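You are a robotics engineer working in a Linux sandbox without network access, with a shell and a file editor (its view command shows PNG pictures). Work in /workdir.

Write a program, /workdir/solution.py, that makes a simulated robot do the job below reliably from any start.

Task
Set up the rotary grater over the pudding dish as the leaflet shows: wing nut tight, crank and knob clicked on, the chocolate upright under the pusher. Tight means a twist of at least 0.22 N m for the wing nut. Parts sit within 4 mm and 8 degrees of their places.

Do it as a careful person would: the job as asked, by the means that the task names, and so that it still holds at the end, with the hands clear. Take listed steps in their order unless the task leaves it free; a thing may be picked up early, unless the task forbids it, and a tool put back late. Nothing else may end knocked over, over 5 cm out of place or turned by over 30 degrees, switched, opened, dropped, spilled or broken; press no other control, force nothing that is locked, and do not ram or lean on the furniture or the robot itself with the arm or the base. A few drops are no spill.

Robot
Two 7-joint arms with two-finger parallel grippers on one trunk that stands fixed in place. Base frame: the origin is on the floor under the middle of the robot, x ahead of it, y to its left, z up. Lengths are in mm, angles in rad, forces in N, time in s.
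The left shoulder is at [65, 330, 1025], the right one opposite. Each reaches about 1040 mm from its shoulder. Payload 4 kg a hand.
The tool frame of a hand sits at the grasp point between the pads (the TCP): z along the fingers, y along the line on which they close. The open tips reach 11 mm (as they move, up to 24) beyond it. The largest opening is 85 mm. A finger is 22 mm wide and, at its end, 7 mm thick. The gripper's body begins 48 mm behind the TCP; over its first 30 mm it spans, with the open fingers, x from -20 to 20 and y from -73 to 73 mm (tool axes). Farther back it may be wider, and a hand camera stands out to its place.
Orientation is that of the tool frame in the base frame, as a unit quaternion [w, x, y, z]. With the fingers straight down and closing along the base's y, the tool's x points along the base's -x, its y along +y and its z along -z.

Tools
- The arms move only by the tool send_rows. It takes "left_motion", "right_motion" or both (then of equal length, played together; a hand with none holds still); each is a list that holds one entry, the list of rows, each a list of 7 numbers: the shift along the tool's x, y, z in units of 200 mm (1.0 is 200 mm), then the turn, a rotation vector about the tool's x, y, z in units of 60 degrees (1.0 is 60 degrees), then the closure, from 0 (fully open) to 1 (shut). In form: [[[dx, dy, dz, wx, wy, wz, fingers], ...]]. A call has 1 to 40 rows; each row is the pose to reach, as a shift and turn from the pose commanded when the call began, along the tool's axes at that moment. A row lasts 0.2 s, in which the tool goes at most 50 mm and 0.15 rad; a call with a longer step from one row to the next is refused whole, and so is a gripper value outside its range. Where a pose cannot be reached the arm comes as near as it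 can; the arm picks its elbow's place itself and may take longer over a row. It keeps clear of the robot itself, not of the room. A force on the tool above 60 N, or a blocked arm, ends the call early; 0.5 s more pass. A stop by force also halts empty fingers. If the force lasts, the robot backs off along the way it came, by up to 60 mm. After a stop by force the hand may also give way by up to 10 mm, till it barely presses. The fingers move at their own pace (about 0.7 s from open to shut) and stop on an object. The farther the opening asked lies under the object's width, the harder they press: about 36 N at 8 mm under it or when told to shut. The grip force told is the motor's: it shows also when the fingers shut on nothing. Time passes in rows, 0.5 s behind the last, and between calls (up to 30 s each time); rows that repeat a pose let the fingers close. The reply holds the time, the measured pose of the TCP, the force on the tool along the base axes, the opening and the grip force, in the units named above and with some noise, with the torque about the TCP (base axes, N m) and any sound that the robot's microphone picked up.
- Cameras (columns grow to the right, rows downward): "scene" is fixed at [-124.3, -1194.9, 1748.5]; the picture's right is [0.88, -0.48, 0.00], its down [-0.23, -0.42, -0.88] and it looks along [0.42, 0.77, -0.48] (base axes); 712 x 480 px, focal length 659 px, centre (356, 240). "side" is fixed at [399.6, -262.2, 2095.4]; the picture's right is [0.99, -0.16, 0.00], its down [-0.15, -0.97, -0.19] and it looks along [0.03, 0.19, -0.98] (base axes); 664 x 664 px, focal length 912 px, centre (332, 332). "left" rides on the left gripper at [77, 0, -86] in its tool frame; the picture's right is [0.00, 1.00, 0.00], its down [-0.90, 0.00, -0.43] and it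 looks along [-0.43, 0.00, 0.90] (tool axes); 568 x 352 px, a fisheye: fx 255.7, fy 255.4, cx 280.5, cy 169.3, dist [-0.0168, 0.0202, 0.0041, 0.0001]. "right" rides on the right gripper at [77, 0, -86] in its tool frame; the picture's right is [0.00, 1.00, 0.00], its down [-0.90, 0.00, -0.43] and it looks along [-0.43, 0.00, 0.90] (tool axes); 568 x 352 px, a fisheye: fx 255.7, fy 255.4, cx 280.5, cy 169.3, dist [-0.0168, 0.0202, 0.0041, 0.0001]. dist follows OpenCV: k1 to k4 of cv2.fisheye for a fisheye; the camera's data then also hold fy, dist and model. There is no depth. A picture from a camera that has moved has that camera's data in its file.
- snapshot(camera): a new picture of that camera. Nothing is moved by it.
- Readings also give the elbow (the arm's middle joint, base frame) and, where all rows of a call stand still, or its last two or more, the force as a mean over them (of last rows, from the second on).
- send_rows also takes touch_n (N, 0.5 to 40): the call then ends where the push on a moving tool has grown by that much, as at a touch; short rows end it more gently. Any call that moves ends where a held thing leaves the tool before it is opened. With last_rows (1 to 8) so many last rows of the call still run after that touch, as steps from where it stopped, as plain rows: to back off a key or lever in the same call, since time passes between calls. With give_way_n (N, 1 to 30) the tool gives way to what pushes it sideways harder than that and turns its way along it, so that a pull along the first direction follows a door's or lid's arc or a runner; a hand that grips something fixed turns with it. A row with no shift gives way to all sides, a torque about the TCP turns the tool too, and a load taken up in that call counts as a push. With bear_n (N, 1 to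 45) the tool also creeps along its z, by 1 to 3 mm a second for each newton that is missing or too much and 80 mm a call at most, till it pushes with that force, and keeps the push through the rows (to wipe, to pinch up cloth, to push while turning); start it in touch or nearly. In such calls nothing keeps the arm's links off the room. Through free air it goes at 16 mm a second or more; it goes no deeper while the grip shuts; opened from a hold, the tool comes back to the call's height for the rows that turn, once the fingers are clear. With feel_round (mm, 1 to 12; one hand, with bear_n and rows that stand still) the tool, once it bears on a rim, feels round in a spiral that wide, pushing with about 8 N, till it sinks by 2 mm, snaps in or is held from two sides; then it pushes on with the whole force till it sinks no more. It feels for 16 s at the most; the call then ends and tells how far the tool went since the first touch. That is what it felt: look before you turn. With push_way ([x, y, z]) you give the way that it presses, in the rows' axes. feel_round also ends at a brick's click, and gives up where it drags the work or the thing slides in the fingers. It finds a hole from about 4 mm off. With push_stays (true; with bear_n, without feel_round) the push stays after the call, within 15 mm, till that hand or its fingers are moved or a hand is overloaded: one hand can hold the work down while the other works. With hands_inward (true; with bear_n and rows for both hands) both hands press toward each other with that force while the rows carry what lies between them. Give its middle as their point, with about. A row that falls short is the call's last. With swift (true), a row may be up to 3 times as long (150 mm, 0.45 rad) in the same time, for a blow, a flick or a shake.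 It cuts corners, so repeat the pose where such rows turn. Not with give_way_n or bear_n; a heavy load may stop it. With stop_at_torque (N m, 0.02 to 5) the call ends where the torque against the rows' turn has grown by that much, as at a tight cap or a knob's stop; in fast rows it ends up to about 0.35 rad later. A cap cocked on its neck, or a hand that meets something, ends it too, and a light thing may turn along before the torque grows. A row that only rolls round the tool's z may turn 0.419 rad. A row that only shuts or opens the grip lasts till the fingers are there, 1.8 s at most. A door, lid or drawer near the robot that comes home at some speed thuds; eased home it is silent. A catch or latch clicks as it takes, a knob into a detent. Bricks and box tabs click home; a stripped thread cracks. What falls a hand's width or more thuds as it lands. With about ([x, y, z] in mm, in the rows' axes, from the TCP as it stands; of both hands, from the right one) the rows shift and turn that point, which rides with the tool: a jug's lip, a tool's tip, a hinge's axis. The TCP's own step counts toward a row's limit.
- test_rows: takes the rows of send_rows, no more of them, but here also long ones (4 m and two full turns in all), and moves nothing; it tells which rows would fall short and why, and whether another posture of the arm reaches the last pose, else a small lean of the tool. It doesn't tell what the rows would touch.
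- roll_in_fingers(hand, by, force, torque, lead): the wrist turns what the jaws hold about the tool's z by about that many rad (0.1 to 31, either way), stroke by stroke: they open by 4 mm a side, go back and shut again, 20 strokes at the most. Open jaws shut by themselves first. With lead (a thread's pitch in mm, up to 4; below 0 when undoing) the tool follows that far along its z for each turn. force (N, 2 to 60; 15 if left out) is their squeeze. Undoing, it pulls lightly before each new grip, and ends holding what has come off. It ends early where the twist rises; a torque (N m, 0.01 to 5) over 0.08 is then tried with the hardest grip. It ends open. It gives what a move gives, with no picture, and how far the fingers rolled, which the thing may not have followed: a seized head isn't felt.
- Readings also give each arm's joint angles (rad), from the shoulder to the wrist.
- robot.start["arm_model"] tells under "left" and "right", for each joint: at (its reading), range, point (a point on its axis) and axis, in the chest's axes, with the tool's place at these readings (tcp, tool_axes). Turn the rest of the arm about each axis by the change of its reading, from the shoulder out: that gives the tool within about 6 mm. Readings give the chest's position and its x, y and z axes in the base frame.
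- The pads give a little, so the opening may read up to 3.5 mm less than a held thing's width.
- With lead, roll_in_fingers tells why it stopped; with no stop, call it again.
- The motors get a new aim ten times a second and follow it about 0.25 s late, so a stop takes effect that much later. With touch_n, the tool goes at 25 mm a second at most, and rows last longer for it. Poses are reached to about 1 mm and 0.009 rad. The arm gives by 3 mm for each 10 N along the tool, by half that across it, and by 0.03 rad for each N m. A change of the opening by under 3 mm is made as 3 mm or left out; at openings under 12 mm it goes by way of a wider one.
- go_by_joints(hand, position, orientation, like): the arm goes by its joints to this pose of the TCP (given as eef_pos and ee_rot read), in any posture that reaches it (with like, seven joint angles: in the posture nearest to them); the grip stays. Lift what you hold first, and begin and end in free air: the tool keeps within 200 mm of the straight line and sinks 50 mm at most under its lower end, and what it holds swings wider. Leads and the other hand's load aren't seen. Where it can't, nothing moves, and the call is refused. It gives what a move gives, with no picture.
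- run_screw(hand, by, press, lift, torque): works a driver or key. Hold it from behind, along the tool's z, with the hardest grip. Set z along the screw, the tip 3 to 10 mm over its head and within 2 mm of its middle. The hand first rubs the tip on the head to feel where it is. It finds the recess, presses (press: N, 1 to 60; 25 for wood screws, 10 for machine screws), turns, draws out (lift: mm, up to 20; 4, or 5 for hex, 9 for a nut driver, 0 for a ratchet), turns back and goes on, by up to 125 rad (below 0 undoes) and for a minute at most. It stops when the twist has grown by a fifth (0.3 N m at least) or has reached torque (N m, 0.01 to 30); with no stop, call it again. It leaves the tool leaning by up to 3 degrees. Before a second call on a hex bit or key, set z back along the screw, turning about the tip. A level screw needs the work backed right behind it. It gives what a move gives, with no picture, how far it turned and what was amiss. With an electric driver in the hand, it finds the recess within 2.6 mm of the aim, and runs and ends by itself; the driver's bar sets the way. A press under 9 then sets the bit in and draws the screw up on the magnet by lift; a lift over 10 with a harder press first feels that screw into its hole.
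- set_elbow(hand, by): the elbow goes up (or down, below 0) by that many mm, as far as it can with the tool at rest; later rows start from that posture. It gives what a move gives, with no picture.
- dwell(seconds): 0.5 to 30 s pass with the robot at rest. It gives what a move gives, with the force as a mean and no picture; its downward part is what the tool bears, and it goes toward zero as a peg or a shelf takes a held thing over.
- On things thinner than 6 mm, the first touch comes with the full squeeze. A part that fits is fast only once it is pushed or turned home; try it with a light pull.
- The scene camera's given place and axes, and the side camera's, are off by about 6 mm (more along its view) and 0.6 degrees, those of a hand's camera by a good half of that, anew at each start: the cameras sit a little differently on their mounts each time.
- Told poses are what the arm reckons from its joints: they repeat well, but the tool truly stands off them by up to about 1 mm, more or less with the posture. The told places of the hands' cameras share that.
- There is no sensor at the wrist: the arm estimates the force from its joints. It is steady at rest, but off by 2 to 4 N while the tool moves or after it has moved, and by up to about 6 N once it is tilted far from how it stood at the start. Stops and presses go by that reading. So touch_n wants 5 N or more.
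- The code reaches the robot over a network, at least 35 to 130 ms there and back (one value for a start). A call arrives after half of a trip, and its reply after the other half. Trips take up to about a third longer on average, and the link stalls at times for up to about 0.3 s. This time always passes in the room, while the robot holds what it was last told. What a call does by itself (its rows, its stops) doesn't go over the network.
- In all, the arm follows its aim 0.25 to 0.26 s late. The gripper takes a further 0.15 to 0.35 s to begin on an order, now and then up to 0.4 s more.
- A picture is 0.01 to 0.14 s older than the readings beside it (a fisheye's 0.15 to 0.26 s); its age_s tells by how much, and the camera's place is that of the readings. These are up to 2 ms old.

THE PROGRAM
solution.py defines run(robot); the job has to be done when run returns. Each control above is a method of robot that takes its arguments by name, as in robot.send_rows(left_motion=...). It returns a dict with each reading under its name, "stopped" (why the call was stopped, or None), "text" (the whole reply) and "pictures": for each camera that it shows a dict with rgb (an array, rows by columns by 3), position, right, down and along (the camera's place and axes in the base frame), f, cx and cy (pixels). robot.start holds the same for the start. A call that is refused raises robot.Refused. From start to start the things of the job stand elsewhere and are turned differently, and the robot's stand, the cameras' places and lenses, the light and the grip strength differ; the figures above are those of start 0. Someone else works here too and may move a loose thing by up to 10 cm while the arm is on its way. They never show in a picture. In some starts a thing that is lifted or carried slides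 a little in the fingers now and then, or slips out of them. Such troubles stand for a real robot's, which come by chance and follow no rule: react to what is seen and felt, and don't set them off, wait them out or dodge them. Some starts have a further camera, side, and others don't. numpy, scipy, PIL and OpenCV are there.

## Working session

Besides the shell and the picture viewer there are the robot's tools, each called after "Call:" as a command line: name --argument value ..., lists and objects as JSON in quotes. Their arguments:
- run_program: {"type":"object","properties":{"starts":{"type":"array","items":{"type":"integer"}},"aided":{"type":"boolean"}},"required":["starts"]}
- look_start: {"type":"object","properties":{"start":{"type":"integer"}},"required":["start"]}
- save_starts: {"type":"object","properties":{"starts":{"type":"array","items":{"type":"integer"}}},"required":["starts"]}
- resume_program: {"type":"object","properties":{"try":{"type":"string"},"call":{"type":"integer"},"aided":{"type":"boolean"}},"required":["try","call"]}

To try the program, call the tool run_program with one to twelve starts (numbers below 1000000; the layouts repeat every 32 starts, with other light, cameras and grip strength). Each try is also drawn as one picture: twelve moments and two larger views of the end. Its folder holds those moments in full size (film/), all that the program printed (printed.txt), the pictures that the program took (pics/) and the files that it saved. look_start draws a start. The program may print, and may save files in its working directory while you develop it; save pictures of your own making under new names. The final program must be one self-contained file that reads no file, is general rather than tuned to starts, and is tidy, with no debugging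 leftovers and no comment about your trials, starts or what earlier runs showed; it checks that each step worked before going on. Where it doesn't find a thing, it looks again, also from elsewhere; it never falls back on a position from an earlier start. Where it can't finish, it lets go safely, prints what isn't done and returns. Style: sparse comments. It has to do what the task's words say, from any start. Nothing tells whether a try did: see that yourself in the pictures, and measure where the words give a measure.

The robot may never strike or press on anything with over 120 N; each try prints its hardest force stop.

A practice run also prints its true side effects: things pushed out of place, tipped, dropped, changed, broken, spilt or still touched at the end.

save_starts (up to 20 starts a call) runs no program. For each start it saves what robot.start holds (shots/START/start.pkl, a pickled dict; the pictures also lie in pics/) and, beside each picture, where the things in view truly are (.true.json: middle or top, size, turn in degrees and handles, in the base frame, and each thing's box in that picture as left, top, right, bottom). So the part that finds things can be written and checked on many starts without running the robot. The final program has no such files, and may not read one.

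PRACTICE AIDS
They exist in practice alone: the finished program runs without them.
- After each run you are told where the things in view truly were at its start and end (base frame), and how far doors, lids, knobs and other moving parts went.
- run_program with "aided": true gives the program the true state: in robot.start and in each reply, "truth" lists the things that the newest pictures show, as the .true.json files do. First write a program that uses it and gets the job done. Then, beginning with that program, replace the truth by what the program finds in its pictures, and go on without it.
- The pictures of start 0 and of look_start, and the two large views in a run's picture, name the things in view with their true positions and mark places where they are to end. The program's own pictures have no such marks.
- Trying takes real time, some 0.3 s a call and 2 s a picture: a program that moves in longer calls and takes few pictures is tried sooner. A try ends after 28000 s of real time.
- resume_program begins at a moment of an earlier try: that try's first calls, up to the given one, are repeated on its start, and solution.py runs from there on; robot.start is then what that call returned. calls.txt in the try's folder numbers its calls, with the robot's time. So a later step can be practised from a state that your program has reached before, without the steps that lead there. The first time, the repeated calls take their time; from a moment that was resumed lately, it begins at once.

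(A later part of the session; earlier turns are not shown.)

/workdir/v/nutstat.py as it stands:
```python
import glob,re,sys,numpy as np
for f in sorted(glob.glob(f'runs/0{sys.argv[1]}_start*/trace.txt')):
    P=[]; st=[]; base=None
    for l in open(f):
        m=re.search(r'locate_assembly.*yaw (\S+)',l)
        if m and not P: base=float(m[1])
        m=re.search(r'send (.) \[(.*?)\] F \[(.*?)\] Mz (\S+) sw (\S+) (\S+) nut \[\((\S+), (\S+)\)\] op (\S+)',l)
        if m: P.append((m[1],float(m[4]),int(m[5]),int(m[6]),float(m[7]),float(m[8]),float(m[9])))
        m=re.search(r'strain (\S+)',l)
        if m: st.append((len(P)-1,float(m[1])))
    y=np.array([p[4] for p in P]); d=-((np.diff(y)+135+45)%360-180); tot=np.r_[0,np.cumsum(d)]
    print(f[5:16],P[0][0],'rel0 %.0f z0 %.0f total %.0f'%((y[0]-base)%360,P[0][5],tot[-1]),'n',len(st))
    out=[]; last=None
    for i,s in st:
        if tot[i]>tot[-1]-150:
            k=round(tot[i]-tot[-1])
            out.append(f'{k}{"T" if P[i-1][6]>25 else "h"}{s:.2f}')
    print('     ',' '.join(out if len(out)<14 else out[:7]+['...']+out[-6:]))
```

Call:
run_program --starts '[30,45,40,42,44,46,47,48,49,50,51,53]' --aided true

```text
start 30: the program ran to its end; ended at 978 s after 496 calls; force stops 0; side effects: none; picture: runs/038_start30/film.png
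truly, at the start (base frame, mm): grater base middle [498.0, 86.0, 927.0], turned -91.0 degrees; grater housing middle [536.0, 287.0, 965.0], turned -95.0 degrees; thick washer middle [401.0, 234.0, 904.0], turned 134.0 degrees; pudding dish middle [637.0, 300.0, 918.0], turned 101.0 degrees; grater drum middle [656.0, 202.0, 929.0], turned -97.0 degrees; grater hopper middle [647.0, 57.0, 920.0], turned 120.0 degrees; chocolate chunk middle [673.0, -47.0, 915.0], turned -8.0 degrees; grater pusher middle [450.0, -64.0, 928.0], turned 101.0 degrees; wing nut middle [381.0, 59.0, 909.0], turned -81.0 degrees; grater crank middle [610.0, -76.0, 915.0], turned 93.0 degrees; crank knob middle [433.0, 336.0, 912.0], turned 142.0 degrees; small burner cap middle [569.0, -302.0, 931.0], turned -90.0 degrees; drum rest middle [656.0, 205.0, 906.0], turned -89.0 degrees; small burner crown middle [569.0, -302.0, 923.0], turned -90.0 degrees; pan support middle [569.0, -302.0, 931.0], turned -90.0 degrees; front left knob middle [443.0, -374.0, 921.0], turned to 0.0 degrees (shut 0.0, open 160.0)
truly, at the end (base frame, mm): grater base middle [496.0, 86.0, 927.0], turned -91.0 degrees; grater housing middle [489.0, 54.0, 983.0], turned -91.0 degrees; thick washer middle [454.0, 56.0, 929.0], turned 80.0 degrees; pudding dish middle [512.0, 123.0, 927.0], turned -121.0 degrees; grater drum middle [511.0, 55.0, 1007.0], turned 179.0 degrees; grater hopper middle [511.0, 56.0, 1057.0], turned 89.0 degrees; chocolate chunk middle [512.0, 59.0, 1044.0], turned 2.0 degrees; grater pusher middle [512.0, 56.0, 1087.0], turned 89.0 degrees; wing nut middle [453.0, 57.0, 942.0], turned -148.0 degrees; grater crank middle [511.0, 8.0, 984.0], turned -2.0 degrees; crank knob middle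 [512.0, -4.0, 956.0], turned 179.0 degrees; front left knob middle [443.0, -374.0, 921.0], turned to 0.0 degrees (shut 0.0, open 160.0); oven mode dial middle [335.0, -279.0, 808.0], turned to 0.0 degrees (shut 0.0, open 270.0); back left knob middle [443.0, -427.0, 921.0], turned to 0.0 degrees (shut 0.0, open 160.0); fridge door middle [311.0, 681.0, 1262.0], turned to 0.0 degrees (shut 0.0, open 112.0)
truly, parts that move: front left knob turns from 0 (shut) to 160 (open) degrees: 0 at the start, 0 to 0 on the way, 0 at the end; oven mode dial turns from 0 (shut) to 270 (open) degrees: 0 at the start, 0 to 0 on the way, 0 at the end; back left knob turns from 0 (shut) to 160 (open) degrees: 0 at the start, 0 to 0 on the way, 0 at the end; fridge door turns from 0 (shut) to 112 (open) degrees: 0 at the start, 0 to 0 on the way, 0 at the end; top left drawer unit drawer slides from 0 (shut) to 470 (open) mm: 0 at the start, 0 to 0 on the way, 0 at the end; second left drawer unit drawer slides from 0 (shut) to 470 (open) mm: 0 at the start, 0 to 0 on the way, 0 at the end
the grater is set up
summary turns6.19 choc-2.5
calls 496 real 1183 loose set()

start 45: the program ran to its end; ended at 1110 s after 575 calls; force stops 0; side effects: none; picture: runs/038_start45/film.png
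truly, at the start (base frame, mm): grater base middle [499.0, 18.0, 927.0], turned -90.0 degrees; grater housing middle [474.0, 184.0, 965.0], turned -146.0 degrees; thick washer middle [615.0, 1.0, 904.0], turned 94.0 degrees; pudding dish middle [635.0, 208.0, 918.0], turned -90.0 degrees; grater drum middle [612.0, 106.0, 929.0], turned -103.0 degrees; grater hopper middle [558.0, -125.0, 920.0], turned 176.0 degrees; chocolate chunk middle [681.0, 135.0, 915.0], turned 13.0 degrees; grater pusher middle [656.0, -119.0, 928.0], turned 114.0 degrees; wing nut middle [557.0, 223.0, 909.0], turned -97.0 degrees; grater crank middle [464.0, -190.0, 915.0], turned 90.0 degrees; crank knob middle [513.0, -209.0, 912.0], turned 137.0 degrees; small burner cap middle [569.0, -402.0, 931.0], turned -90.0 degrees; small burner crown middle [569.0, -402.0, 923.0], turned -90.0 degrees; pan support middle [569.0, -402.0, 931.0], turned -90.0 degrees; drum rest middle [612.0, 109.0, 906.0], turned -95.0 degrees; front left knob middle [443.0, -474.0, 921.0], turned to 0.0 degrees (shut 0.0, open 160.0)
truly, at the end (base frame, mm): grater base middle [498.0, 17.0, 927.0], turned -90.0 degrees; grater housing middle [491.0, -16.0, 983.0], turned -91.0 degrees; thick washer middle [456.0, -12.0, 929.0], turned -103.0 degrees; pudding dish middle [513.0, 55.0, 927.0], turned 135.0 degrees; grater drum middle [513.0, -14.0, 1007.0], turned -1.0 degrees; grater hopper middle [513.0, -13.0, 1057.0], turned 89.0 degrees; chocolate chunk middle [512.0, -12.0, 1045.0], turned 0.0 degrees; grater pusher middle [512.0, -12.0, 1088.0], turned 89.0 degrees; wing nut middle [456.0, -13.0, 942.0], turned 147.0 degrees; grater crank middle [513.0, -62.0, 984.0], turned -74.0 degrees; crank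 knob middle [513.0, -74.0, 956.0], turned 179.0 degrees; fridge door middle [311.0, 581.0, 1262.0], turned to 0.0 degrees (shut 0.0, open 112.0); oven mode dial middle [335.0, -379.0, 808.0], turned to 0.0 degrees (shut 0.0, open 270.0); front left knob middle [443.0, -474.0, 921.0], turned to 0.0 degrees (shut 0.0, open 160.0); back left knob middle [443.0, -527.0, 921.0], turned to 0.0 degrees (shut 0.0, open 160.0)
truly, parts that move: front left knob turns from 0 (shut) to 160 (open) degrees: 0 at the start, 0 to 0 on the way, 0 at the end; oven mode dial turns from 0 (shut) to 270 (open) degrees: 0 at the start, 0 to 0 on the way, 0 at the end; fridge door turns from 0 (shut) to 112 (open) degrees: 0 at the start, 0 to 0 on the way, 0 at the end; back left knob turns from 0 (shut) to 160 (open) degrees: 0 at the start, 0 to 0 on the way, 0 at the end; top left drawer unit drawer slides from 0 (shut) to 470 (open) mm: 0 at the start, 0 to 0 on the way, 0 at the end; second left drawer unit drawer slides from 0 (shut) to 470 (open) mm: 0 at the start, 0 to 0 on the way, 0 at the end
trying again: the wing nut isn't tight yet
trying again: the knob lies otherwise than thought
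trying again: the knob lies otherwise than thought
the grater is set up
summary set_down:drum turns6.21 choc-0.5
calls 575 real 1261 loose set()

start 40: the program ran to its end; ended at 1003 s after 494 calls; force stops 0; side effects: none; picture: runs/038_start40/film.png
truly, at the start (base frame, mm): grater base middle [554.0, -70.0, 927.0], turned -89.0 degrees; grater housing middle [494.0, 109.0, 965.0], turned 46.0 degrees; thick washer middle [438.0, -141.0, 904.0], turned -169.0 degrees; pudding dish middle [615.0, 146.0, 918.0], turned -146.0 degrees; grater drum middle [695.0, 4.0, 929.0], turned -99.0 degrees; grater hopper middle [693.0, -99.0, 920.0], turned -100.0 degrees; chocolate chunk middle [700.0, -237.0, 915.0], turned -153.0 degrees; grater pusher middle [639.0, -265.0, 928.0], turned 107.0 degrees; wing nut middle [480.0, -197.0, 909.0], turned -76.0 degrees; grater crank middle [564.0, -234.0, 915.0], turned -13.0 degrees; crank knob middle [440.0, -70.0, 912.0], turned 110.0 degrees; front left knob middle [493.0, -524.0, 921.0], turned to 0.0 degrees (shut 0.0, open 160.0); small burner cap middle [619.0, -452.0, 931.0], turned -90.0 degrees; small burner crown middle [619.0, -452.0, 923.0], turned -90.0 degrees; pan support middle [619.0, -452.0, 931.0], turned -90.0 degrees; oven mode dial middle [385.0, -429.0, 808.0], turned to 0.0 degrees (shut 0.0, open 270.0)
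truly, at the end (base frame, mm): grater base middle [554.0, -72.0, 927.0], turned -89.0 degrees; grater housing middle [549.0, -104.0, 983.0], turned -88.0 degrees; thick washer middle [512.0, -103.0, 929.0], turned -162.0 degrees; pudding dish middle [569.0, -34.0, 927.0], turned 115.0 degrees; grater drum middle [571.0, -102.0, 1007.0], turned -177.0 degrees; grater hopper middle [571.0, -101.0, 1057.0], turned -89.0 degrees; chocolate chunk middle [569.0, -100.0, 1045.0], turned -179.0 degrees; grater pusher middle [572.0, -101.0, 1088.0], turned 91.0 degrees; wing nut middle [513.0, -103.0, 942.0], turned -152.0 degrees; grater crank middle [572.0, -149.0, 984.0], turned -120.0 degrees; crank knob middle [573.0, -162.0, 956.0], turned -178.0 degrees; fridge door middle [361.0, 531.0, 1262.0], turned to 0.0 degrees (shut 0.0, open 112.0); oven mode dial middle [385.0, -429.0, 808.0], turned to 0.0 degrees (shut 0.0, open 270.0)
truly, parts that move: front left knob turns from 0 (shut) to 160 (open) degrees: 0 at the start, 0 to 0 on the way, 0 at the end; oven mode dial turns from 0 (shut) to 270 (open) degrees: 0 at the start, 0 to 0 on the way, 0 at the end; top left drawer unit drawer slides from 0 (shut) to 470 (open) mm: 0 at the start, 0 to 0 on the way, 0 at the end; fridge door turns from 0 (shut) to 112 (open) degrees: 0 at the start, 0 to 0 on the way, 0 at the end; second left drawer unit drawer slides from 0 (shut) to 470 (open) mm: 0 at the start, 0 to 0 on the way, 0 at the end; back left knob turns from 0 (shut) to 160 (open) degrees: 0 at the start, 0 to 0 on the way, 0 at the end
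the grater is set up
summary turns6.22 choc-0.2
calls 494 real 1223 loose set()

start 42: the program ran to its end; ended at 1007 s after 534 calls; force stops 0; side effects: none; picture: runs/038_start42/film.png
truly, at the start (base frame, mm): grater base middle [518.0, 18.0, 927.0], turned -90.0 degrees; grater housing middle [478.0, 184.0, 965.0], turned -90.0 degrees; thick washer middle [571.0, 157.0, 904.0], turned -26.0 degrees; pudding dish middle [633.0, 209.0, 918.0], turned -82.0 degrees; grater drum middle [649.0, 61.0, 929.0], turned -112.0 degrees; grater hopper middle [644.0, -69.0, 920.0], turned 88.0 degrees; chocolate chunk middle [395.0, 71.0, 915.0], turned 10.0 degrees; grater pusher middle [556.0, -114.0, 928.0], turned -18.0 degrees; wing nut middle [442.0, -180.0, 909.0], turned 3.0 degrees; grater crank middle [646.0, -187.0, 915.0], turned 116.0 degrees; crank knob middle [381.0, -20.0, 912.0], turned 106.0 degrees; fridge door middle [311.0, 581.0, 1262.0], turned to 0.0 degrees (shut 0.0, open 112.0); drum rest middle [649.0, 64.0, 906.0], turned -103.0 degrees
truly, at the end (base frame, mm): grater base middle [516.0, 18.0, 927.0], turned -91.0 degrees; grater housing middle [510.0, -14.0, 983.0], turned -92.0 degrees; thick washer middle [473.0, -11.0, 929.0], turned 163.0 degrees; pudding dish middle [533.0, 55.0, 927.0], turned 133.0 degrees; grater drum middle [532.0, -14.0, 1007.0], turned 179.0 degrees; grater hopper middle [532.0, -13.0, 1057.0], turned 89.0 degrees; chocolate chunk middle [533.0, -11.0, 1045.0], turned 3.0 degrees; grater pusher middle [533.0, -12.0, 1088.0], turned -91.0 degrees; wing nut middle [474.0, -12.0, 942.0], turned -25.0 degrees; grater crank middle [529.0, -61.0, 984.0], turned -169.0 degrees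; crank knob middle [528.0, -73.0, 956.0], turned -2.0 degrees; fridge door middle [311.0, 581.0, 1262.0], turned to 0.0 degrees (shut 0.0, open 112.0); oven mode dial middle [335.0, -379.0, 808.0], turned to 0.0 degrees (shut 0.0, open 270.0); front left knob middle [443.0, -474.0, 921.0], turned to 0.0 degrees (shut 0.0, open 160.0); back left knob middle [443.0, -527.0, 921.0], turned to 0.0 degrees (shut 0.0, open 160.0)
truly, parts that move: fridge door turns from 0 (shut) to 112 (open) degrees: 0 at the start, 0 to 0 on the way, 0 at the end; oven mode dial turns from 0 (shut) to 270 (open) degrees: 0 at the start, 0 to 0 on the way, 0 at the end; front left knob turns from 0 (shut) to 160 (open) degrees: 0 at the start, 0 to 0 on the way, 0 at the end; back left knob turns from 0 (shut) to 160 (open) degrees: 0 at the start, 0 to 0 on the way, 0 at the end; top left drawer unit drawer slides from 0 (shut) to 470 (open) mm: 0 at the start, 0 to 0 on the way, 0 at the end; second left drawer unit drawer slides from 0 (shut) to 470 (open) mm: 0 at the start, 0 to 0 on the way, 0 at the end
the grater is set up
summary turns6.22 set_down:pusher choc-0.8
calls 534 real 1217 loose set()

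start 44: the program ran to its end; ended at 1467 s after 781 calls; force stops 0; side effects: none; picture: runs/038_start44/film.png
truly, at the start (base frame, mm): grater base middle [499.0, 118.0, 927.0], turned -90.0 degrees; grater housing middle [425.0, 272.0, 965.0], turned 73.0 degrees; thick washer middle [416.0, 347.0, 904.0], turned 68.0 degrees; pudding dish middle [561.0, 276.0, 918.0], turned -104.0 degrees; grater drum middle [649.0, 206.0, 929.0], turned -94.0 degrees; grater hopper middle [629.0, -60.0, 920.0], turned 123.0 degrees; chocolate chunk middle [641.0, 325.0, 915.0], turned -136.0 degrees; grater pusher middle [670.0, 114.0, 928.0], turned 142.0 degrees; wing nut middle [605.0, 75.0, 909.0], turned 91.0 degrees; grater crank middle [514.0, -75.0, 915.0], turned -66.0 degrees; crank knob middle [406.0, -67.0, 912.0], turned -159.0 degrees; small burner cap middle [569.0, -302.0, 931.0], turned -90.0 degrees; small burner crown middle [569.0, -302.0, 923.0], turned -90.0 degrees; pan support middle [569.0, -302.0, 931.0], turned -90.0 degrees; front left knob middle [443.0, -374.0, 921.0], turned to 0.0 degrees (shut 0.0, open 160.0); oven mode dial middle [335.0, -279.0, 808.0], turned to 0.0 degrees (shut 0.0, open 270.0)
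truly, at the end (base frame, mm): grater base middle [442.0, 107.0, 927.0], turned -89.0 degrees; grater housing middle [436.0, 74.0, 983.0], turned -89.0 degrees; thick washer middle [400.0, 76.0, 929.0], turned -24.0 degrees; pudding dish middle [456.0, 145.0, 927.0], turned 179.0 degrees; grater drum middle [458.0, 76.0, 1007.0], turned -179.0 degrees; grater hopper middle [458.0, 77.0, 1057.0], turned 91.0 degrees; chocolate chunk middle [461.0, 77.0, 1044.0], turned -179.0 degrees; grater pusher middle [460.0, 78.0, 1087.0], turned -89.0 degrees; wing nut middle [400.0, 76.0, 942.0], turned -163.0 degrees; grater crank middle [460.0, 29.0, 984.0], turned 0.0 degrees; crank knob middle [461.0, 17.0, 956.0], turned -180.0 degrees; front left knob middle [443.0, -374.0, 921.0], turned to 0.0 degrees (shut 0.0, open 160.0); oven mode dial middle [335.0, -279.0, 808.0], turned to 0.0 degrees (shut 0.0, open 270.0); back left knob middle [443.0, -427.0, 921.0], turned to 0.0 degrees (shut 0.0, open 160.0); fridge door middle [311.0, 681.0, 1262.0], turned to 0.0 degrees (shut 0.0, open 112.0)
truly, parts that move: front left knob turns from 0 (shut) to 160 (open) degrees: 0 at the start, 0 to 0 on the way, 0 at the end; oven mode dial turns from 0 (shut) to 270 (open) degrees: 0 at the start, 0 to 0 on the way, 0 at the end; back left knob turns from 0 (shut) to 160 (open) degrees: 0 at the start, 0 to 0 on the way, 0 at the end; fridge door turns from 0 (shut) to 112 (open) degrees: 0 at the start, 0 to 0 on the way, 0 at the end; top left drawer unit drawer slides from 0 (shut) to 470 (open) mm: 0 at the start, 0 to 0 on the way, 0 at the end; second left drawer unit drawer slides from 0 (shut) to 470 (open) mm: 0 at the start, 0 to 0 on the way, 0 at the end
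trying again: the base can't be seen where expected
trying again: the crank has slipped out of the fingers
trying again: the pusher has slipped out of the fingers
the grater is set up
summary set_down:nut find_missing set_down:nut turns6.11 find_missing set_down:hopper set_down:crank set_down:knob set_down:crank set_down:crank choc-0.8 find_missing set_down:pusher
calls 781 real 1621 loose set()

start 46: the program ran to its end; ended at 1052 s after 549 calls; force stops 0; side effects: none; picture: runs/038_start46/film.png
truly, at the start (base frame, mm): grater base middle [528.0, 22.0, 927.0], turned -90.0 degrees; grater housing middle [518.0, 180.0, 965.0], turned 114.0 degrees; thick washer middle [629.0, -105.0, 904.0], turned 132.0 degrees; pudding dish middle [635.0, 205.0, 918.0], turned -85.0 degrees; grater drum middle [676.0, 92.0, 929.0], turned -107.0 degrees; grater hopper middle [467.0, -145.0, 920.0], turned 152.0 degrees; chocolate chunk middle [692.0, 8.0, 915.0], turned -20.0 degrees; grater pusher middle [693.0, -196.0, 928.0], turned 49.0 degrees; wing nut middle [431.0, -32.0, 909.0], turned -163.0 degrees; grater crank middle [553.0, -143.0, 915.0], turned 52.0 degrees; crank knob middle [627.0, -28.0, 912.0], turned -75.0 degrees; small burner cap middle [619.0, -402.0, 931.0], turned -90.0 degrees; front left knob middle [493.0, -474.0, 921.0], turned to 0.0 degrees (shut 0.0, open 160.0); small burner crown middle [619.0, -402.0, 923.0], turned -90.0 degrees; pan support middle [619.0, -402.0, 931.0], turned -90.0 degrees; oven mode dial middle [385.0, -379.0, 808.0], turned to 0.0 degrees (shut 0.0, open 270.0)
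truly, at the end (base frame, mm): grater base middle [528.0, 23.0, 927.0], turned -91.0 degrees; grater housing middle [521.0, -9.0, 983.0], turned -92.0 degrees; thick washer middle [484.0, -6.0, 929.0], turned 102.0 degrees; pudding dish middle [544.0, 60.0, 927.0], turned 127.0 degrees; grater drum middle [543.0, -8.0, 1007.0], turned -2.0 degrees; grater hopper middle [543.0, -8.0, 1057.0], turned 88.0 degrees; chocolate chunk middle [541.0, -8.0, 1045.0], turned -2.0 degrees; grater pusher middle [541.0, -7.0, 1088.0], turned 88.0 degrees; wing nut middle [485.0, -6.0, 942.0], turned 159.0 degrees; grater crank middle [543.0, -56.0, 984.0], turned -9.0 degrees; crank knob middle [543.0, -68.0, 956.0], turned 178.0 degrees; fridge door middle [361.0, 581.0, 1262.0], turned to 0.0 degrees (shut 0.0, open 112.0); oven mode dial middle [385.0, -379.0, 808.0], turned to 0.0 degrees (shut 0.0, open 270.0); front left knob middle [493.0, -474.0, 921.0], turned to 0.0 degrees (shut 0.0, open 160.0)
truly, parts that move: front left knob turns from 0 (shut) to 160 (open) degrees: 0 at the start, 0 to 0 on the way, 0 at the end; oven mode dial turns from 0 (shut) to 270 (open) degrees: 0 at the start, 0 to 0 on the way, 0 at the end; fridge door turns from 0 (shut) to 112 (open) degrees: 0 at the start, 0 to 0 on the way, 0 at the end; top left drawer unit drawer slides from 0 (shut) to 470 (open) mm: 0 at the start, 0 to 0 on the way, 0 at the end; second left drawer unit drawer slides from 0 (shut) to 470 (open) mm: 0 at the start, 0 to 0 on the way, 0 at the end; back left knob turns from 0 (shut) to 160 (open) degrees: 0 at the start, 0 to 0 on the way, 0 at the end
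trying again: the housing has slipped out of the fingers
the grater is set up
summary set_down:knob turns6.22 choc-0.5
calls 549 real 1259 loose set()

start 47: the program ran to its end; ended at 1368 s after 745 calls; force stops 0; side effects: none; picture: runs/038_start47/film.png
truly, at the start (base frame, mm): grater base middle [496.0, 2.0, 927.0], turned -89.0 degrees; grater housing middle [467.0, 194.0, 965.0], turned -25.0 degrees; thick washer middle [370.0, 110.0, 904.0], turned 80.0 degrees; pudding dish middle [667.0, 214.0, 918.0], turned 81.0 degrees; grater drum middle [644.0, 63.0, 929.0], turned -94.0 degrees; grater hopper middle [619.0, -43.0, 920.0], turned -175.0 degrees; chocolate chunk middle [586.0, 123.0, 915.0], turned 94.0 degrees; grater pusher middle [489.0, -189.0, 928.0], turned 168.0 degrees; wing nut middle [634.0, -101.0, 909.0], turned -94.0 degrees; grater crank middle [405.0, -130.0, 915.0], turned -174.0 degrees; crank knob middle [678.0, -168.0, 912.0], turned -19.0 degrees; small burner cap middle [569.0, -402.0, 931.0], turned -90.0 degrees; small burner crown middle [569.0, -402.0, 923.0], turned -90.0 degrees; pan support middle [569.0, -402.0, 931.0], turned -90.0 degrees; front left knob middle [443.0, -474.0, 921.0], turned to 0.0 degrees (shut 0.0, open 160.0); drum rest middle [643.0, 66.0, 906.0], turned -85.0 degrees
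truly, at the end (base frame, mm): grater base middle [495.0, 2.0, 927.0], turned -90.0 degrees; grater housing middle [489.0, -30.0, 983.0], turned -89.0 degrees; thick washer middle [454.0, -28.0, 929.0], turned 63.0 degrees; pudding dish middle [510.0, 39.0, 927.0], turned -39.0 degrees; grater drum middle [511.0, -29.0, 1007.0], turned -147.0 degrees; grater hopper middle [512.0, -27.0, 1057.0], turned -89.0 degrees; chocolate chunk middle [510.0, -28.0, 1045.0], turned 91.0 degrees; grater pusher middle [513.0, -27.0, 1088.0], turned -89.0 degrees; wing nut middle [453.0, -28.0, 942.0], turned 144.0 degrees; grater crank middle [512.0, -76.0, 983.0], turned -27.0 degrees; crank knob middle [512.0, -89.0, 956.0], turned 176.0 degrees; fridge door middle [311.0, 581.0, 1262.0], turned to 0.0 degrees (shut 0.0, open 112.0); oven mode dial middle [335.0, -379.0, 808.0], turned to 0.0 degrees (shut 0.0, open 270.0); front left knob middle [443.0, -474.0, 921.0], turned to 0.0 degrees (shut 0.0, open 160.0); back left knob middle [443.0, -527.0, 921.0], turned to 0.0 degrees (shut 0.0, open 160.0)
truly, parts that move: front left knob turns from 0 (shut) to 160 (open) degrees: 0 at the start, 0 to 0 on the way, 0 at the end; oven mode dial turns from 0 (shut) to 270 (open) degrees: 0 at the start, 0 to 0 on the way, 0 at the end; back left knob turns from 0 (shut) to 160 (open) degrees: 0 at the start, 0 to 0 on the way, 0 at the end; fridge door turns from 0 (shut) to 112 (open) degrees: 0 at the start, 0 to 0 on the way, 0 at the end; top left drawer unit drawer slides from 0 (shut) to 470 (open) mm: 0 at the start, 0 to 0 on the way, 0 at the end; second left drawer unit drawer slides from 0 (shut) to 470 (open) mm: 0 at the start, 0 to 0 on the way, 0 at the end
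trying again: the wing nut isn't tight yet
the grater is set up
summary turns6.36 set_down:chocolate choc-0.2
calls 745 real 1614 loose set()

start 48: the program ran to its end; ended at 1150 s after 591 calls; force stops 0; side effects: none; picture: runs/038_start48/film.png
truly, at the start (base frame, mm): grater base middle [475.0, 16.0, 927.0], turned -94.0 degrees; grater housing middle [518.0, 191.0, 965.0], turned 33.0 degrees; thick washer middle [436.0, 212.0, 904.0], turned 157.0 degrees; pudding dish middle [650.0, 212.0, 918.0], turned -81.0 degrees; grater drum middle [635.0, 96.0, 929.0], turned -85.0 degrees; grater hopper middle [391.0, -147.0, 920.0], turned -94.0 degrees; chocolate chunk middle [620.0, -7.0, 915.0], turned -128.0 degrees; grater pusher middle [585.0, -185.0, 928.0], turned -116.0 degrees; wing nut middle [451.0, -223.0, 909.0], turned -171.0 degrees; grater crank middle [649.0, -72.0, 915.0], turned 158.0 degrees; crank knob middle [526.0, -123.0, 912.0], turned 153.0 degrees; small burner cap middle [569.0, -402.0, 931.0], turned -90.0 degrees; small burner crown middle [569.0, -402.0, 923.0], turned -90.0 degrees; pan support middle [569.0, -402.0, 931.0], turned -90.0 degrees; front left knob middle [443.0, -474.0, 921.0], turned to 0.0 degrees (shut 0.0, open 160.0); drum rest middle [634.0, 99.0, 906.0], turned -77.0 degrees
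truly, at the end (base frame, mm): grater base middle [473.0, 16.0, 927.0], turned -95.0 degrees; grater housing middle [464.0, -16.0, 983.0], turned -95.0 degrees; thick washer middle [428.0, -11.0, 929.0], turned 112.0 degrees; pudding dish middle [492.0, 52.0, 927.0], turned 144.0 degrees; grater drum middle [486.0, -16.0, 1007.0], turned -6.0 degrees; grater hopper middle [486.0, -15.0, 1057.0], turned -95.0 degrees; chocolate chunk middle [485.0, -15.0, 1045.0], turned -94.0 degrees; grater pusher middle [485.0, -15.0, 1088.0], turned -95.0 degrees; wing nut middle [428.0, -10.0, 942.0], turned -164.0 degrees; grater crank middle [482.0, -63.0, 984.0], turned -13.0 degrees; crank knob middle [482.0, -75.0, 956.0], turned 171.0 degrees; fridge door middle [311.0, 581.0, 1262.0], turned to 0.0 degrees (shut 0.0, open 112.0); oven mode dial middle [335.0, -379.0, 808.0], turned to 0.0 degrees (shut 0.0, open 270.0); front left knob middle [443.0, -474.0, 921.0], turned to 0.0 degrees (shut 0.0, open 160.0); back left knob middle [443.0, -527.0, 921.0], turned to 0.0 degrees (shut 0.0, open 160.0)
truly, parts that move: front left knob turns from 0 (shut) to 160 (open) degrees: 0 at the start, 0 to 0 on the way, 0 at the end; oven mode dial turns from 0 (shut) to 270 (open) degrees: 0 at the start, 0 to 0 on the way, 0 at the end; back left knob turns from 0 (shut) to 160 (open) degrees: 0 at the start, 0 to 0 on the way, 0 at the end; fridge door turns from 0 (shut) to 112 (open) degrees: 0 at the start, 0 to 0 on the way, 0 at the end; top left drawer unit drawer slides from 0 (shut) to 470 (open) mm: 0 at the start, 0 to 0 on the way, 0 at the end; second left drawer unit drawer slides from 0 (shut) to 470 (open) mm: 0 at the start, 0 to 0 on the way, 0 at the end
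trying again: the crank has slipped out of the fingers
the grater is set up
summary turns6.22 set_down:crank find_missing set_down:crank choc0.2
calls 591 real 1365 loose set()

start 49: the program ran to its end; ended at 1065 s after 552 calls; force stops 0; side effects: none; picture: runs/038_start49/film.png
truly, at the start (base frame, mm): grater base middle [504.0, 15.0, 927.0], turned -88.0 degrees; grater housing middle [420.0, 185.0, 965.0], turned -18.0 degrees; thick washer middle [402.0, 20.0, 904.0], turned -25.0 degrees; pudding dish middle [570.0, 192.0, 918.0], turned 66.0 degrees; grater drum middle [660.0, 52.0, 929.0], turned -102.0 degrees; grater hopper middle [391.0, -155.0, 920.0], turned -101.0 degrees; chocolate chunk middle [376.0, -69.0, 915.0], turned 14.0 degrees; grater pusher middle [527.0, -155.0, 928.0], turned -29.0 degrees; wing nut middle [614.0, -199.0, 909.0], turned -1.0 degrees; grater crank middle [628.0, -110.0, 915.0], turned 23.0 degrees; crank knob middle [469.0, -169.0, 912.0], turned 160.0 degrees; drum rest middle [661.0, 55.0, 906.0], turned -93.0 degrees; top left drawer unit drawer middle [578.0, 8.0, 780.0], slid to 0.0 (shut 0.0, open 470.0); grater leaflet middle [814.0, 16.0, 1033.0], turned -89.0 degrees; small burner cap middle [569.0, -402.0, 931.0], turned -90.0 degrees; front left knob middle [443.0, -474.0, 921.0], turned to 0.0 degrees (shut 0.0, open 160.0)
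truly, at the end (base frame, mm): grater base middle [503.0, 14.0, 927.0], turned -88.0 degrees; grater housing middle [498.0, -18.0, 983.0], turned -89.0 degrees; thick washer middle [463.0, -17.0, 929.0], turned -101.0 degrees; pudding dish middle [517.0, 52.0, 927.0], turned -72.0 degrees; grater drum middle [520.0, -16.0, 1007.0], turned -178.0 degrees; grater hopper middle [521.0, -15.0, 1057.0], turned -89.0 degrees; chocolate chunk middle [523.0, -15.0, 1045.0], turned 1.0 degrees; grater pusher middle [522.0, -14.0, 1088.0], turned -89.0 degrees; wing nut middle [462.0, -17.0, 942.0], turned -147.0 degrees; grater crank middle [520.0, -63.0, 984.0], turned -171.0 degrees; crank knob middle [519.0, -76.0, 957.0], turned 171.0 degrees; fridge door middle [311.0, 581.0, 1262.0], turned to 0.0 degrees (shut 0.0, open 112.0); oven mode dial middle [335.0, -379.0, 808.0], turned to 0.0 degrees (shut 0.0, open 270.0); front left knob middle [443.0, -474.0, 921.0], turned to 0.0 degrees (shut 0.0, open 160.0); back left knob middle [443.0, -527.0, 921.0], turned to 0.0 degrees (shut 0.0, open 160.0)
truly, parts that move: top left drawer unit drawer slides from 0 (shut) to 470 (open) mm: 0 at the start, 0 to 0 on the way, 0 at the end; front left knob turns from 0 (shut) to 160 (open) degrees: 0 at the start, 0 to 0 on the way, 0 at the end; oven mode dial turns from 0 (shut) to 270 (open) degrees: 0 at the start, 0 to 0 on the way, 0 at the end; back left knob turns from 0 (shut) to 160 (open) degrees: 0 at the start, 0 to 0 on the way, 0 at the end; fridge door turns from 0 (shut) to 112 (open) degrees: 0 at the start, 0 to 0 on the way, 0 at the end; second left drawer unit drawer slides from 0 (shut) to 470 (open) mm: 0 at the start, 0 to 0 on the way, 0 at the end
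trying again: the nut can't be seen where expected
trying again: the nut lies otherwise than thought
the grater is set up
summary find_missing turns6.19 set_down:pusher choc0.5
calls 552 real 1325 loose set()

start 50: the program ran to its end; ended at 1203 s after 641 calls; force stops 0; side effects: none; picture: runs/038_start50/film.png
truly, at the start (base frame, mm): grater base middle [599.0, -82.0, 927.0], turned -90.0 degrees; grater housing middle [548.0, 92.0, 965.0], turned -133.0 degrees; thick washer middle [723.0, -146.0, 904.0], turned -3.0 degrees; pudding dish middle [768.0, 111.0, 918.0], turned 82.0 degrees; grater drum middle [670.0, 77.0, 929.0], turned -96.0 degrees; grater hopper middle [732.0, -301.0, 920.0], turned 74.0 degrees; chocolate chunk middle [784.0, -232.0, 915.0], turned 59.0 degrees; grater pusher middle [488.0, -278.0, 928.0], turned -106.0 degrees; wing nut middle [585.0, -218.0, 909.0], turned 154.0 degrees; grater crank middle [658.0, -290.0, 915.0], turned 64.0 degrees; crank knob middle [637.0, -225.0, 912.0], turned 176.0 degrees; fridge door middle [411.0, 481.0, 1262.0], turned to 0.0 degrees (shut 0.0, open 112.0)
truly, at the end (base frame, mm): grater base middle [597.0, -83.0, 927.0], turned -91.0 degrees; grater housing middle [590.0, -115.0, 983.0], turned -91.0 degrees; thick washer middle [554.0, -112.0, 929.0], turned -77.0 degrees; pudding dish middle [612.0, -45.0, 927.0], turned -36.0 degrees; grater drum middle [612.0, -113.0, 1007.0], turned -1.0 degrees; grater hopper middle [612.0, -113.0, 1057.0], turned 89.0 degrees; chocolate chunk middle [614.0, -110.0, 1045.0], turned 89.0 degrees; grater pusher middle [613.0, -112.0, 1088.0], turned -91.0 degrees; wing nut middle [554.0, -112.0, 942.0],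 turned 21.0 degrees; grater crank middle [610.0, -161.0, 984.0], turned -163.0 degrees; crank knob middle [610.0, -173.0, 956.0], turned 178.0 degrees; fridge door middle [411.0, 481.0, 1262.0], turned to 0.0 degrees (shut 0.0, open 112.0)
truly, parts that move: fridge door turns from 0 (shut) to 112 (open) degrees: 0 at the start, 0 to 0 on the way, 0 at the end; top left drawer unit drawer slides from 0 (shut) to 470 (open) mm: 0 at the start, 0 to 0 on the way, 0 at the end; oven mode dial turns from 0 (shut) to 270 (open) degrees: 0 at the start, 0 to 0 on the way, 0 at the end; front left knob turns from 0 (shut) to 160 (open) degrees: 0 at the start, 0 to 0 on the way, 0 at the end; second left drawer unit drawer slides from 0 (shut) to 470 (open) mm: 0 at the start, 0 to 0 on the way, 0 at the end; back left knob turns from 0 (shut) to 160 (open) degrees: 0 at the start, 0 to 0 on the way, 0 at the end
trying again: the hopper can't be seen where expected
the grater is set up
summary set_down:knob turns6.22 set_down:drum find_missing set_down:chocolate choc-2.2
calls 627 real 1355 loose set()

start 51: the program ran to its end; ended at 1093 s after 535 calls; force stops 0; side effects: none; picture: runs/038_start51/film.png
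truly, at the start (base frame, mm): grater base middle [499.0, 18.0, 927.0], turned -90.0 degrees; grater housing middle [483.0, 188.0, 965.0], turned -35.0 degrees; thick washer middle [407.0, -100.0, 904.0], turned 173.0 degrees; pudding dish middle [598.0, 210.0, 918.0], turned -93.0 degrees; grater drum middle [640.0, 107.0, 929.0], turned -100.0 degrees; grater hopper middle [653.0, -66.0, 920.0], turned -56.0 degrees; chocolate chunk middle [616.0, 25.0, 915.0], turned -49.0 degrees; grater pusher middle [650.0, -185.0, 928.0], turned -167.0 degrees; wing nut middle [385.0, 75.0, 909.0], turned 65.0 degrees; grater crank middle [520.0, -162.0, 915.0], turned 56.0 degrees; crank knob middle [454.0, -127.0, 912.0], turned -73.0 degrees; drum rest middle [640.0, 110.0, 906.0], turned -91.0 degrees; small burner cap middle [569.0, -402.0, 931.0], turned -90.0 degrees; small burner crown middle [569.0, -402.0, 923.0], turned -90.0 degrees; pan support middle [569.0, -402.0, 931.0], turned -90.0 degrees; front left knob middle [443.0, -474.0, 921.0], turned to 0.0 degrees (shut 0.0, open 160.0)
truly, at the end (base frame, mm): grater base middle [498.0, 17.0, 927.0], turned -90.0 degrees; grater housing middle [492.0, -15.0, 983.0], turned -90.0 degrees; thick washer middle [456.0, -12.0, 929.0], turned 142.0 degrees; pudding dish middle [513.0, 55.0, 927.0], turned 108.0 degrees; grater drum middle [514.0, -14.0, 1007.0], turned 0.0 degrees; grater hopper middle [514.0, -12.0, 1057.0], turned -90.0 degrees; chocolate chunk middle [515.0, -10.0, 1044.0], turned -91.0 degrees; grater pusher middle [515.0, -11.0, 1087.0], turned -90.0 degrees; wing nut middle [456.0, -13.0, 942.0], turned -20.0 degrees; grater crank middle [514.0, -61.0, 983.0], turned -166.0 degrees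; crank knob middle [514.0, -73.0, 956.0], turned 0.0 degrees; fridge door middle [311.0, 581.0, 1262.0], turned to 0.0 degrees (shut 0.0, open 112.0); oven mode dial middle [335.0, -379.0, 808.0], turned to 0.0 degrees (shut 0.0, open 270.0); front left knob middle [443.0, -474.0, 921.0], turned to 0.0 degrees (shut 0.0, open 160.0); back left knob middle [443.0, -527.0, 921.0], turned to 0.0 degrees (shut 0.0, open 160.0)
truly, parts that move: front left knob turns from 0 (shut) to 160 (open) degrees: 0 at the start, 0 to 0 on the way, 0 at the end; oven mode dial turns from 0 (shut) to 270 (open) degrees: 0 at the start, 0 to 0 on the way, 0 at the end; top left drawer unit drawer slides from 0 (shut) to 470 (open) mm: 0 at the start, 0 to 0 on the way, 0 at the end; back left knob turns from 0 (shut) to 160 (open) degrees: 0 at the start, 0 to 0 on the way, 0 at the end; fridge door turns from 0 (shut) to 112 (open) degrees: 0 at the start, 0 to 0 on the way, 0 at the end; second left drawer unit drawer slides from 0 (shut) to 470 (open) mm: 0 at the start, 0 to 0 on the way, 0 at the end
trying again: the wing nut isn't tight yet
the grater is set up
summary turns6.23 choc-2.0
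calls 535 real 1275 loose set()

start 53: the program ran to its end; ended at 1131 s after 579 calls; force stops 0; side effects: none; picture: runs/038_start53/film.png
truly, at the start (base frame, mm): grater base middle [475.0, 1.0, 927.0], turned -100.0 degrees; grater housing middle [506.0, 171.0, 965.0], turned -111.0 degrees; thick washer middle [570.0, -137.0, 904.0], turned -120.0 degrees; pudding dish middle [657.0, 196.0, 918.0], turned -7.0 degrees; grater drum middle [654.0, 90.0, 929.0], turned -104.0 degrees; grater hopper middle [623.0, -203.0, 920.0], turned -41.0 degrees; chocolate chunk middle [484.0, -152.0, 915.0], turned -36.0 degrees; grater pusher middle [424.0, -153.0, 928.0], turned 160.0 degrees; wing nut middle [413.0, 209.0, 909.0], turned -174.0 degrees; grater crank middle [663.0, -92.0, 915.0], turned 94.0 degrees; crank knob middle [589.0, -67.0, 912.0], turned -137.0 degrees; small burner cap middle [569.0, -402.0, 931.0], turned -90.0 degrees; front left knob middle [443.0, -474.0, 921.0], turned to 0.0 degrees (shut 0.0, open 160.0); fridge door middle [311.0, 581.0, 1262.0], turned to 0.0 degrees (shut 0.0, open 112.0); small burner crown middle [569.0, -402.0, 923.0], turned -90.0 degrees; pan support middle [569.0, -402.0, 931.0], turned -90.0 degrees
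truly, at the end (base frame, mm): grater base middle [474.0, 1.0, 927.0], turned -100.0 degrees; grater housing middle [462.0, -30.0, 983.0], turned -100.0 degrees; thick washer middle [427.0, -22.0, 929.0], turned -145.0 degrees; pudding dish middle [496.0, 34.0, 927.0], turned -155.0 degrees; grater drum middle [484.0, -33.0, 1007.0], turned -11.0 degrees; grater hopper middle [484.0, -31.0, 1057.0], turned -100.0 degrees; chocolate chunk middle [482.0, -31.0, 1044.0], turned -101.0 degrees; grater pusher middle [482.0, -31.0, 1087.0], turned -100.0 degrees; wing nut middle [427.0, -21.0, 942.0], turned 27.0 degrees; grater crank middle [475.0, -79.0, 984.0], turned 172.0 degrees; crank knob middle [472.0, -91.0, 956.0], turned 170.0 degrees; fridge door middle [311.0, 581.0, 1262.0], turned to 0.0 degrees (shut 0.0, open 112.0); oven mode dial middle [335.0, -379.0, 808.0], turned to 0.0 degrees (shut 0.0, open 270.0); front left knob middle [443.0, -474.0, 921.0], turned to 0.0 degrees (shut 0.0, open 160.0); back left knob middle [443.0, -527.0, 921.0], turned to 0.0 degrees (shut 0.0, open 160.0)
truly, parts that move: front left knob turns from 0 (shut) to 160 (open) degrees: 0 at the start, 0 to 0 on the way, 0 at the end; fridge door turns from 0 (shut) to 112 (open) degrees: 0 at the start, 0 to 0 on the way, 0 at the end; oven mode dial turns from 0 (shut) to 270 (open) degrees: 0 at the start, 0 to 0 on the way, 0 at the end; back left knob turns from 0 (shut) to 160 (open) degrees: 0 at the start, 0 to 0 on the way, 0 at the end; top left drawer unit drawer slides from 0 (shut) to 470 (open) mm: 0 at the start, 0 to 0 on the way, 0 at the end; second left drawer unit drawer slides from 0 (shut) to 470 (open) mm: 0 at the start, 0 to 0 on the way, 0 at the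 end
trying again: the left arm finds no free way
trying again: the left arm finds no free way
trying again: the left arm finds no free way
the grater is set up
summary turns6.18 set_down:pusher set_down:hopper choc0.5
calls 579 real 1359 loose set()
```

```bash
cd /workdir && cat mk.sh && wc -l src/*.py && ./py v/nutstat.py 38
```

```text
#!/bin/sh
# mk.sh [final | RUNDIR CALL]
cd /workdir
if [ "$1" = final ]; then cat src/[a-z]_*.py > solution.py; exit; fi
cat src/[a-z]_*.py dev_tail.py > solution.py
if [ -n "$1" ]; then echo "RESUME = ('$1', $2)" >> solution.py; fi
   150 src/a_geom.py
   111 src/b_view.py
   162 src/c_parts.py
   262 src/d_see.py
    92 src/e_kin.py
   196 src/f_room.py
    92 src/g_arm.py
   258 src/h_plan.py
   135 src/i_cell.py
   227 src/j_watch.py
   104 src/k_handle.py
   101 src/l_next.py
   420 src/m_job.py
  2310 total
038_start30 r rel0 1 z0 948 total 2218 n 23
      -110h0.00 -85T-0.02 -4h0.63 0h0.54
038_start40 r rel0 0 z0 948 total 2223 n 22
      -115h0.15 -91T-0.05 0h0.47
038_start42 r rel0 136 z0 948 total 2232 n 22
      -143T0.04 -14h0.36 -3h1.00 0h0.04
038_start44 r rel0 320 z0 948 total 2194 n 22
      -126h0.13 -102T-0.04 -6h0.44 0h0.55
038_start45 r rel0 297 z0 948 total 2220 n 21
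      -20h0.34 0h0.50
038_start46 r rel0 315 z0 948 total 2227 n 21
      -140T-0.07 0h0.80
038_start47 r rel0 300 z0 948 total 2227 n 53
      -2h0.68 -1h0.42 -1T0.03 -1T-0.02 -1T-0.04 -1T-0.09 -1T-0.06 ... 0T-0.05 0T0.10 0T0.15 0T0.11 0h0.50 0h0.50
038_start48 r rel0 359 z0 948 total 2229 n 25
      -122h0.03 -98T-0.01 -3h0.90 0h0.70
038_start49 r rel0 0 z0 948 total 2220 n 22
      -112h-0.06 -85T0.12 -4h0.65 0h0.62
038_start50 r rel0 181 z0 948 total 2231 n 25
      -123h0.12 -97T-0.04 -4h0.78 0h-0.14
038_start51 r rel0 135 z0 948 total 2225 n 22
      -139T-0.04 -19h0.19 0h0.96
038_start53 r rel0 181 z0 948 total 2214 n 25
      -106h0.02 -99T-0.01 -74T-0.00 0h0.58
```

```bash
cd /workdir; ls runs | tail -15
```

```text
037_start41
037_start45
037_start52
038_start30
038_start40
038_start42
038_start44
038_start45
038_start46
038_start47
038_start48
038_start49
038_start50
038_start51
038_start53
```

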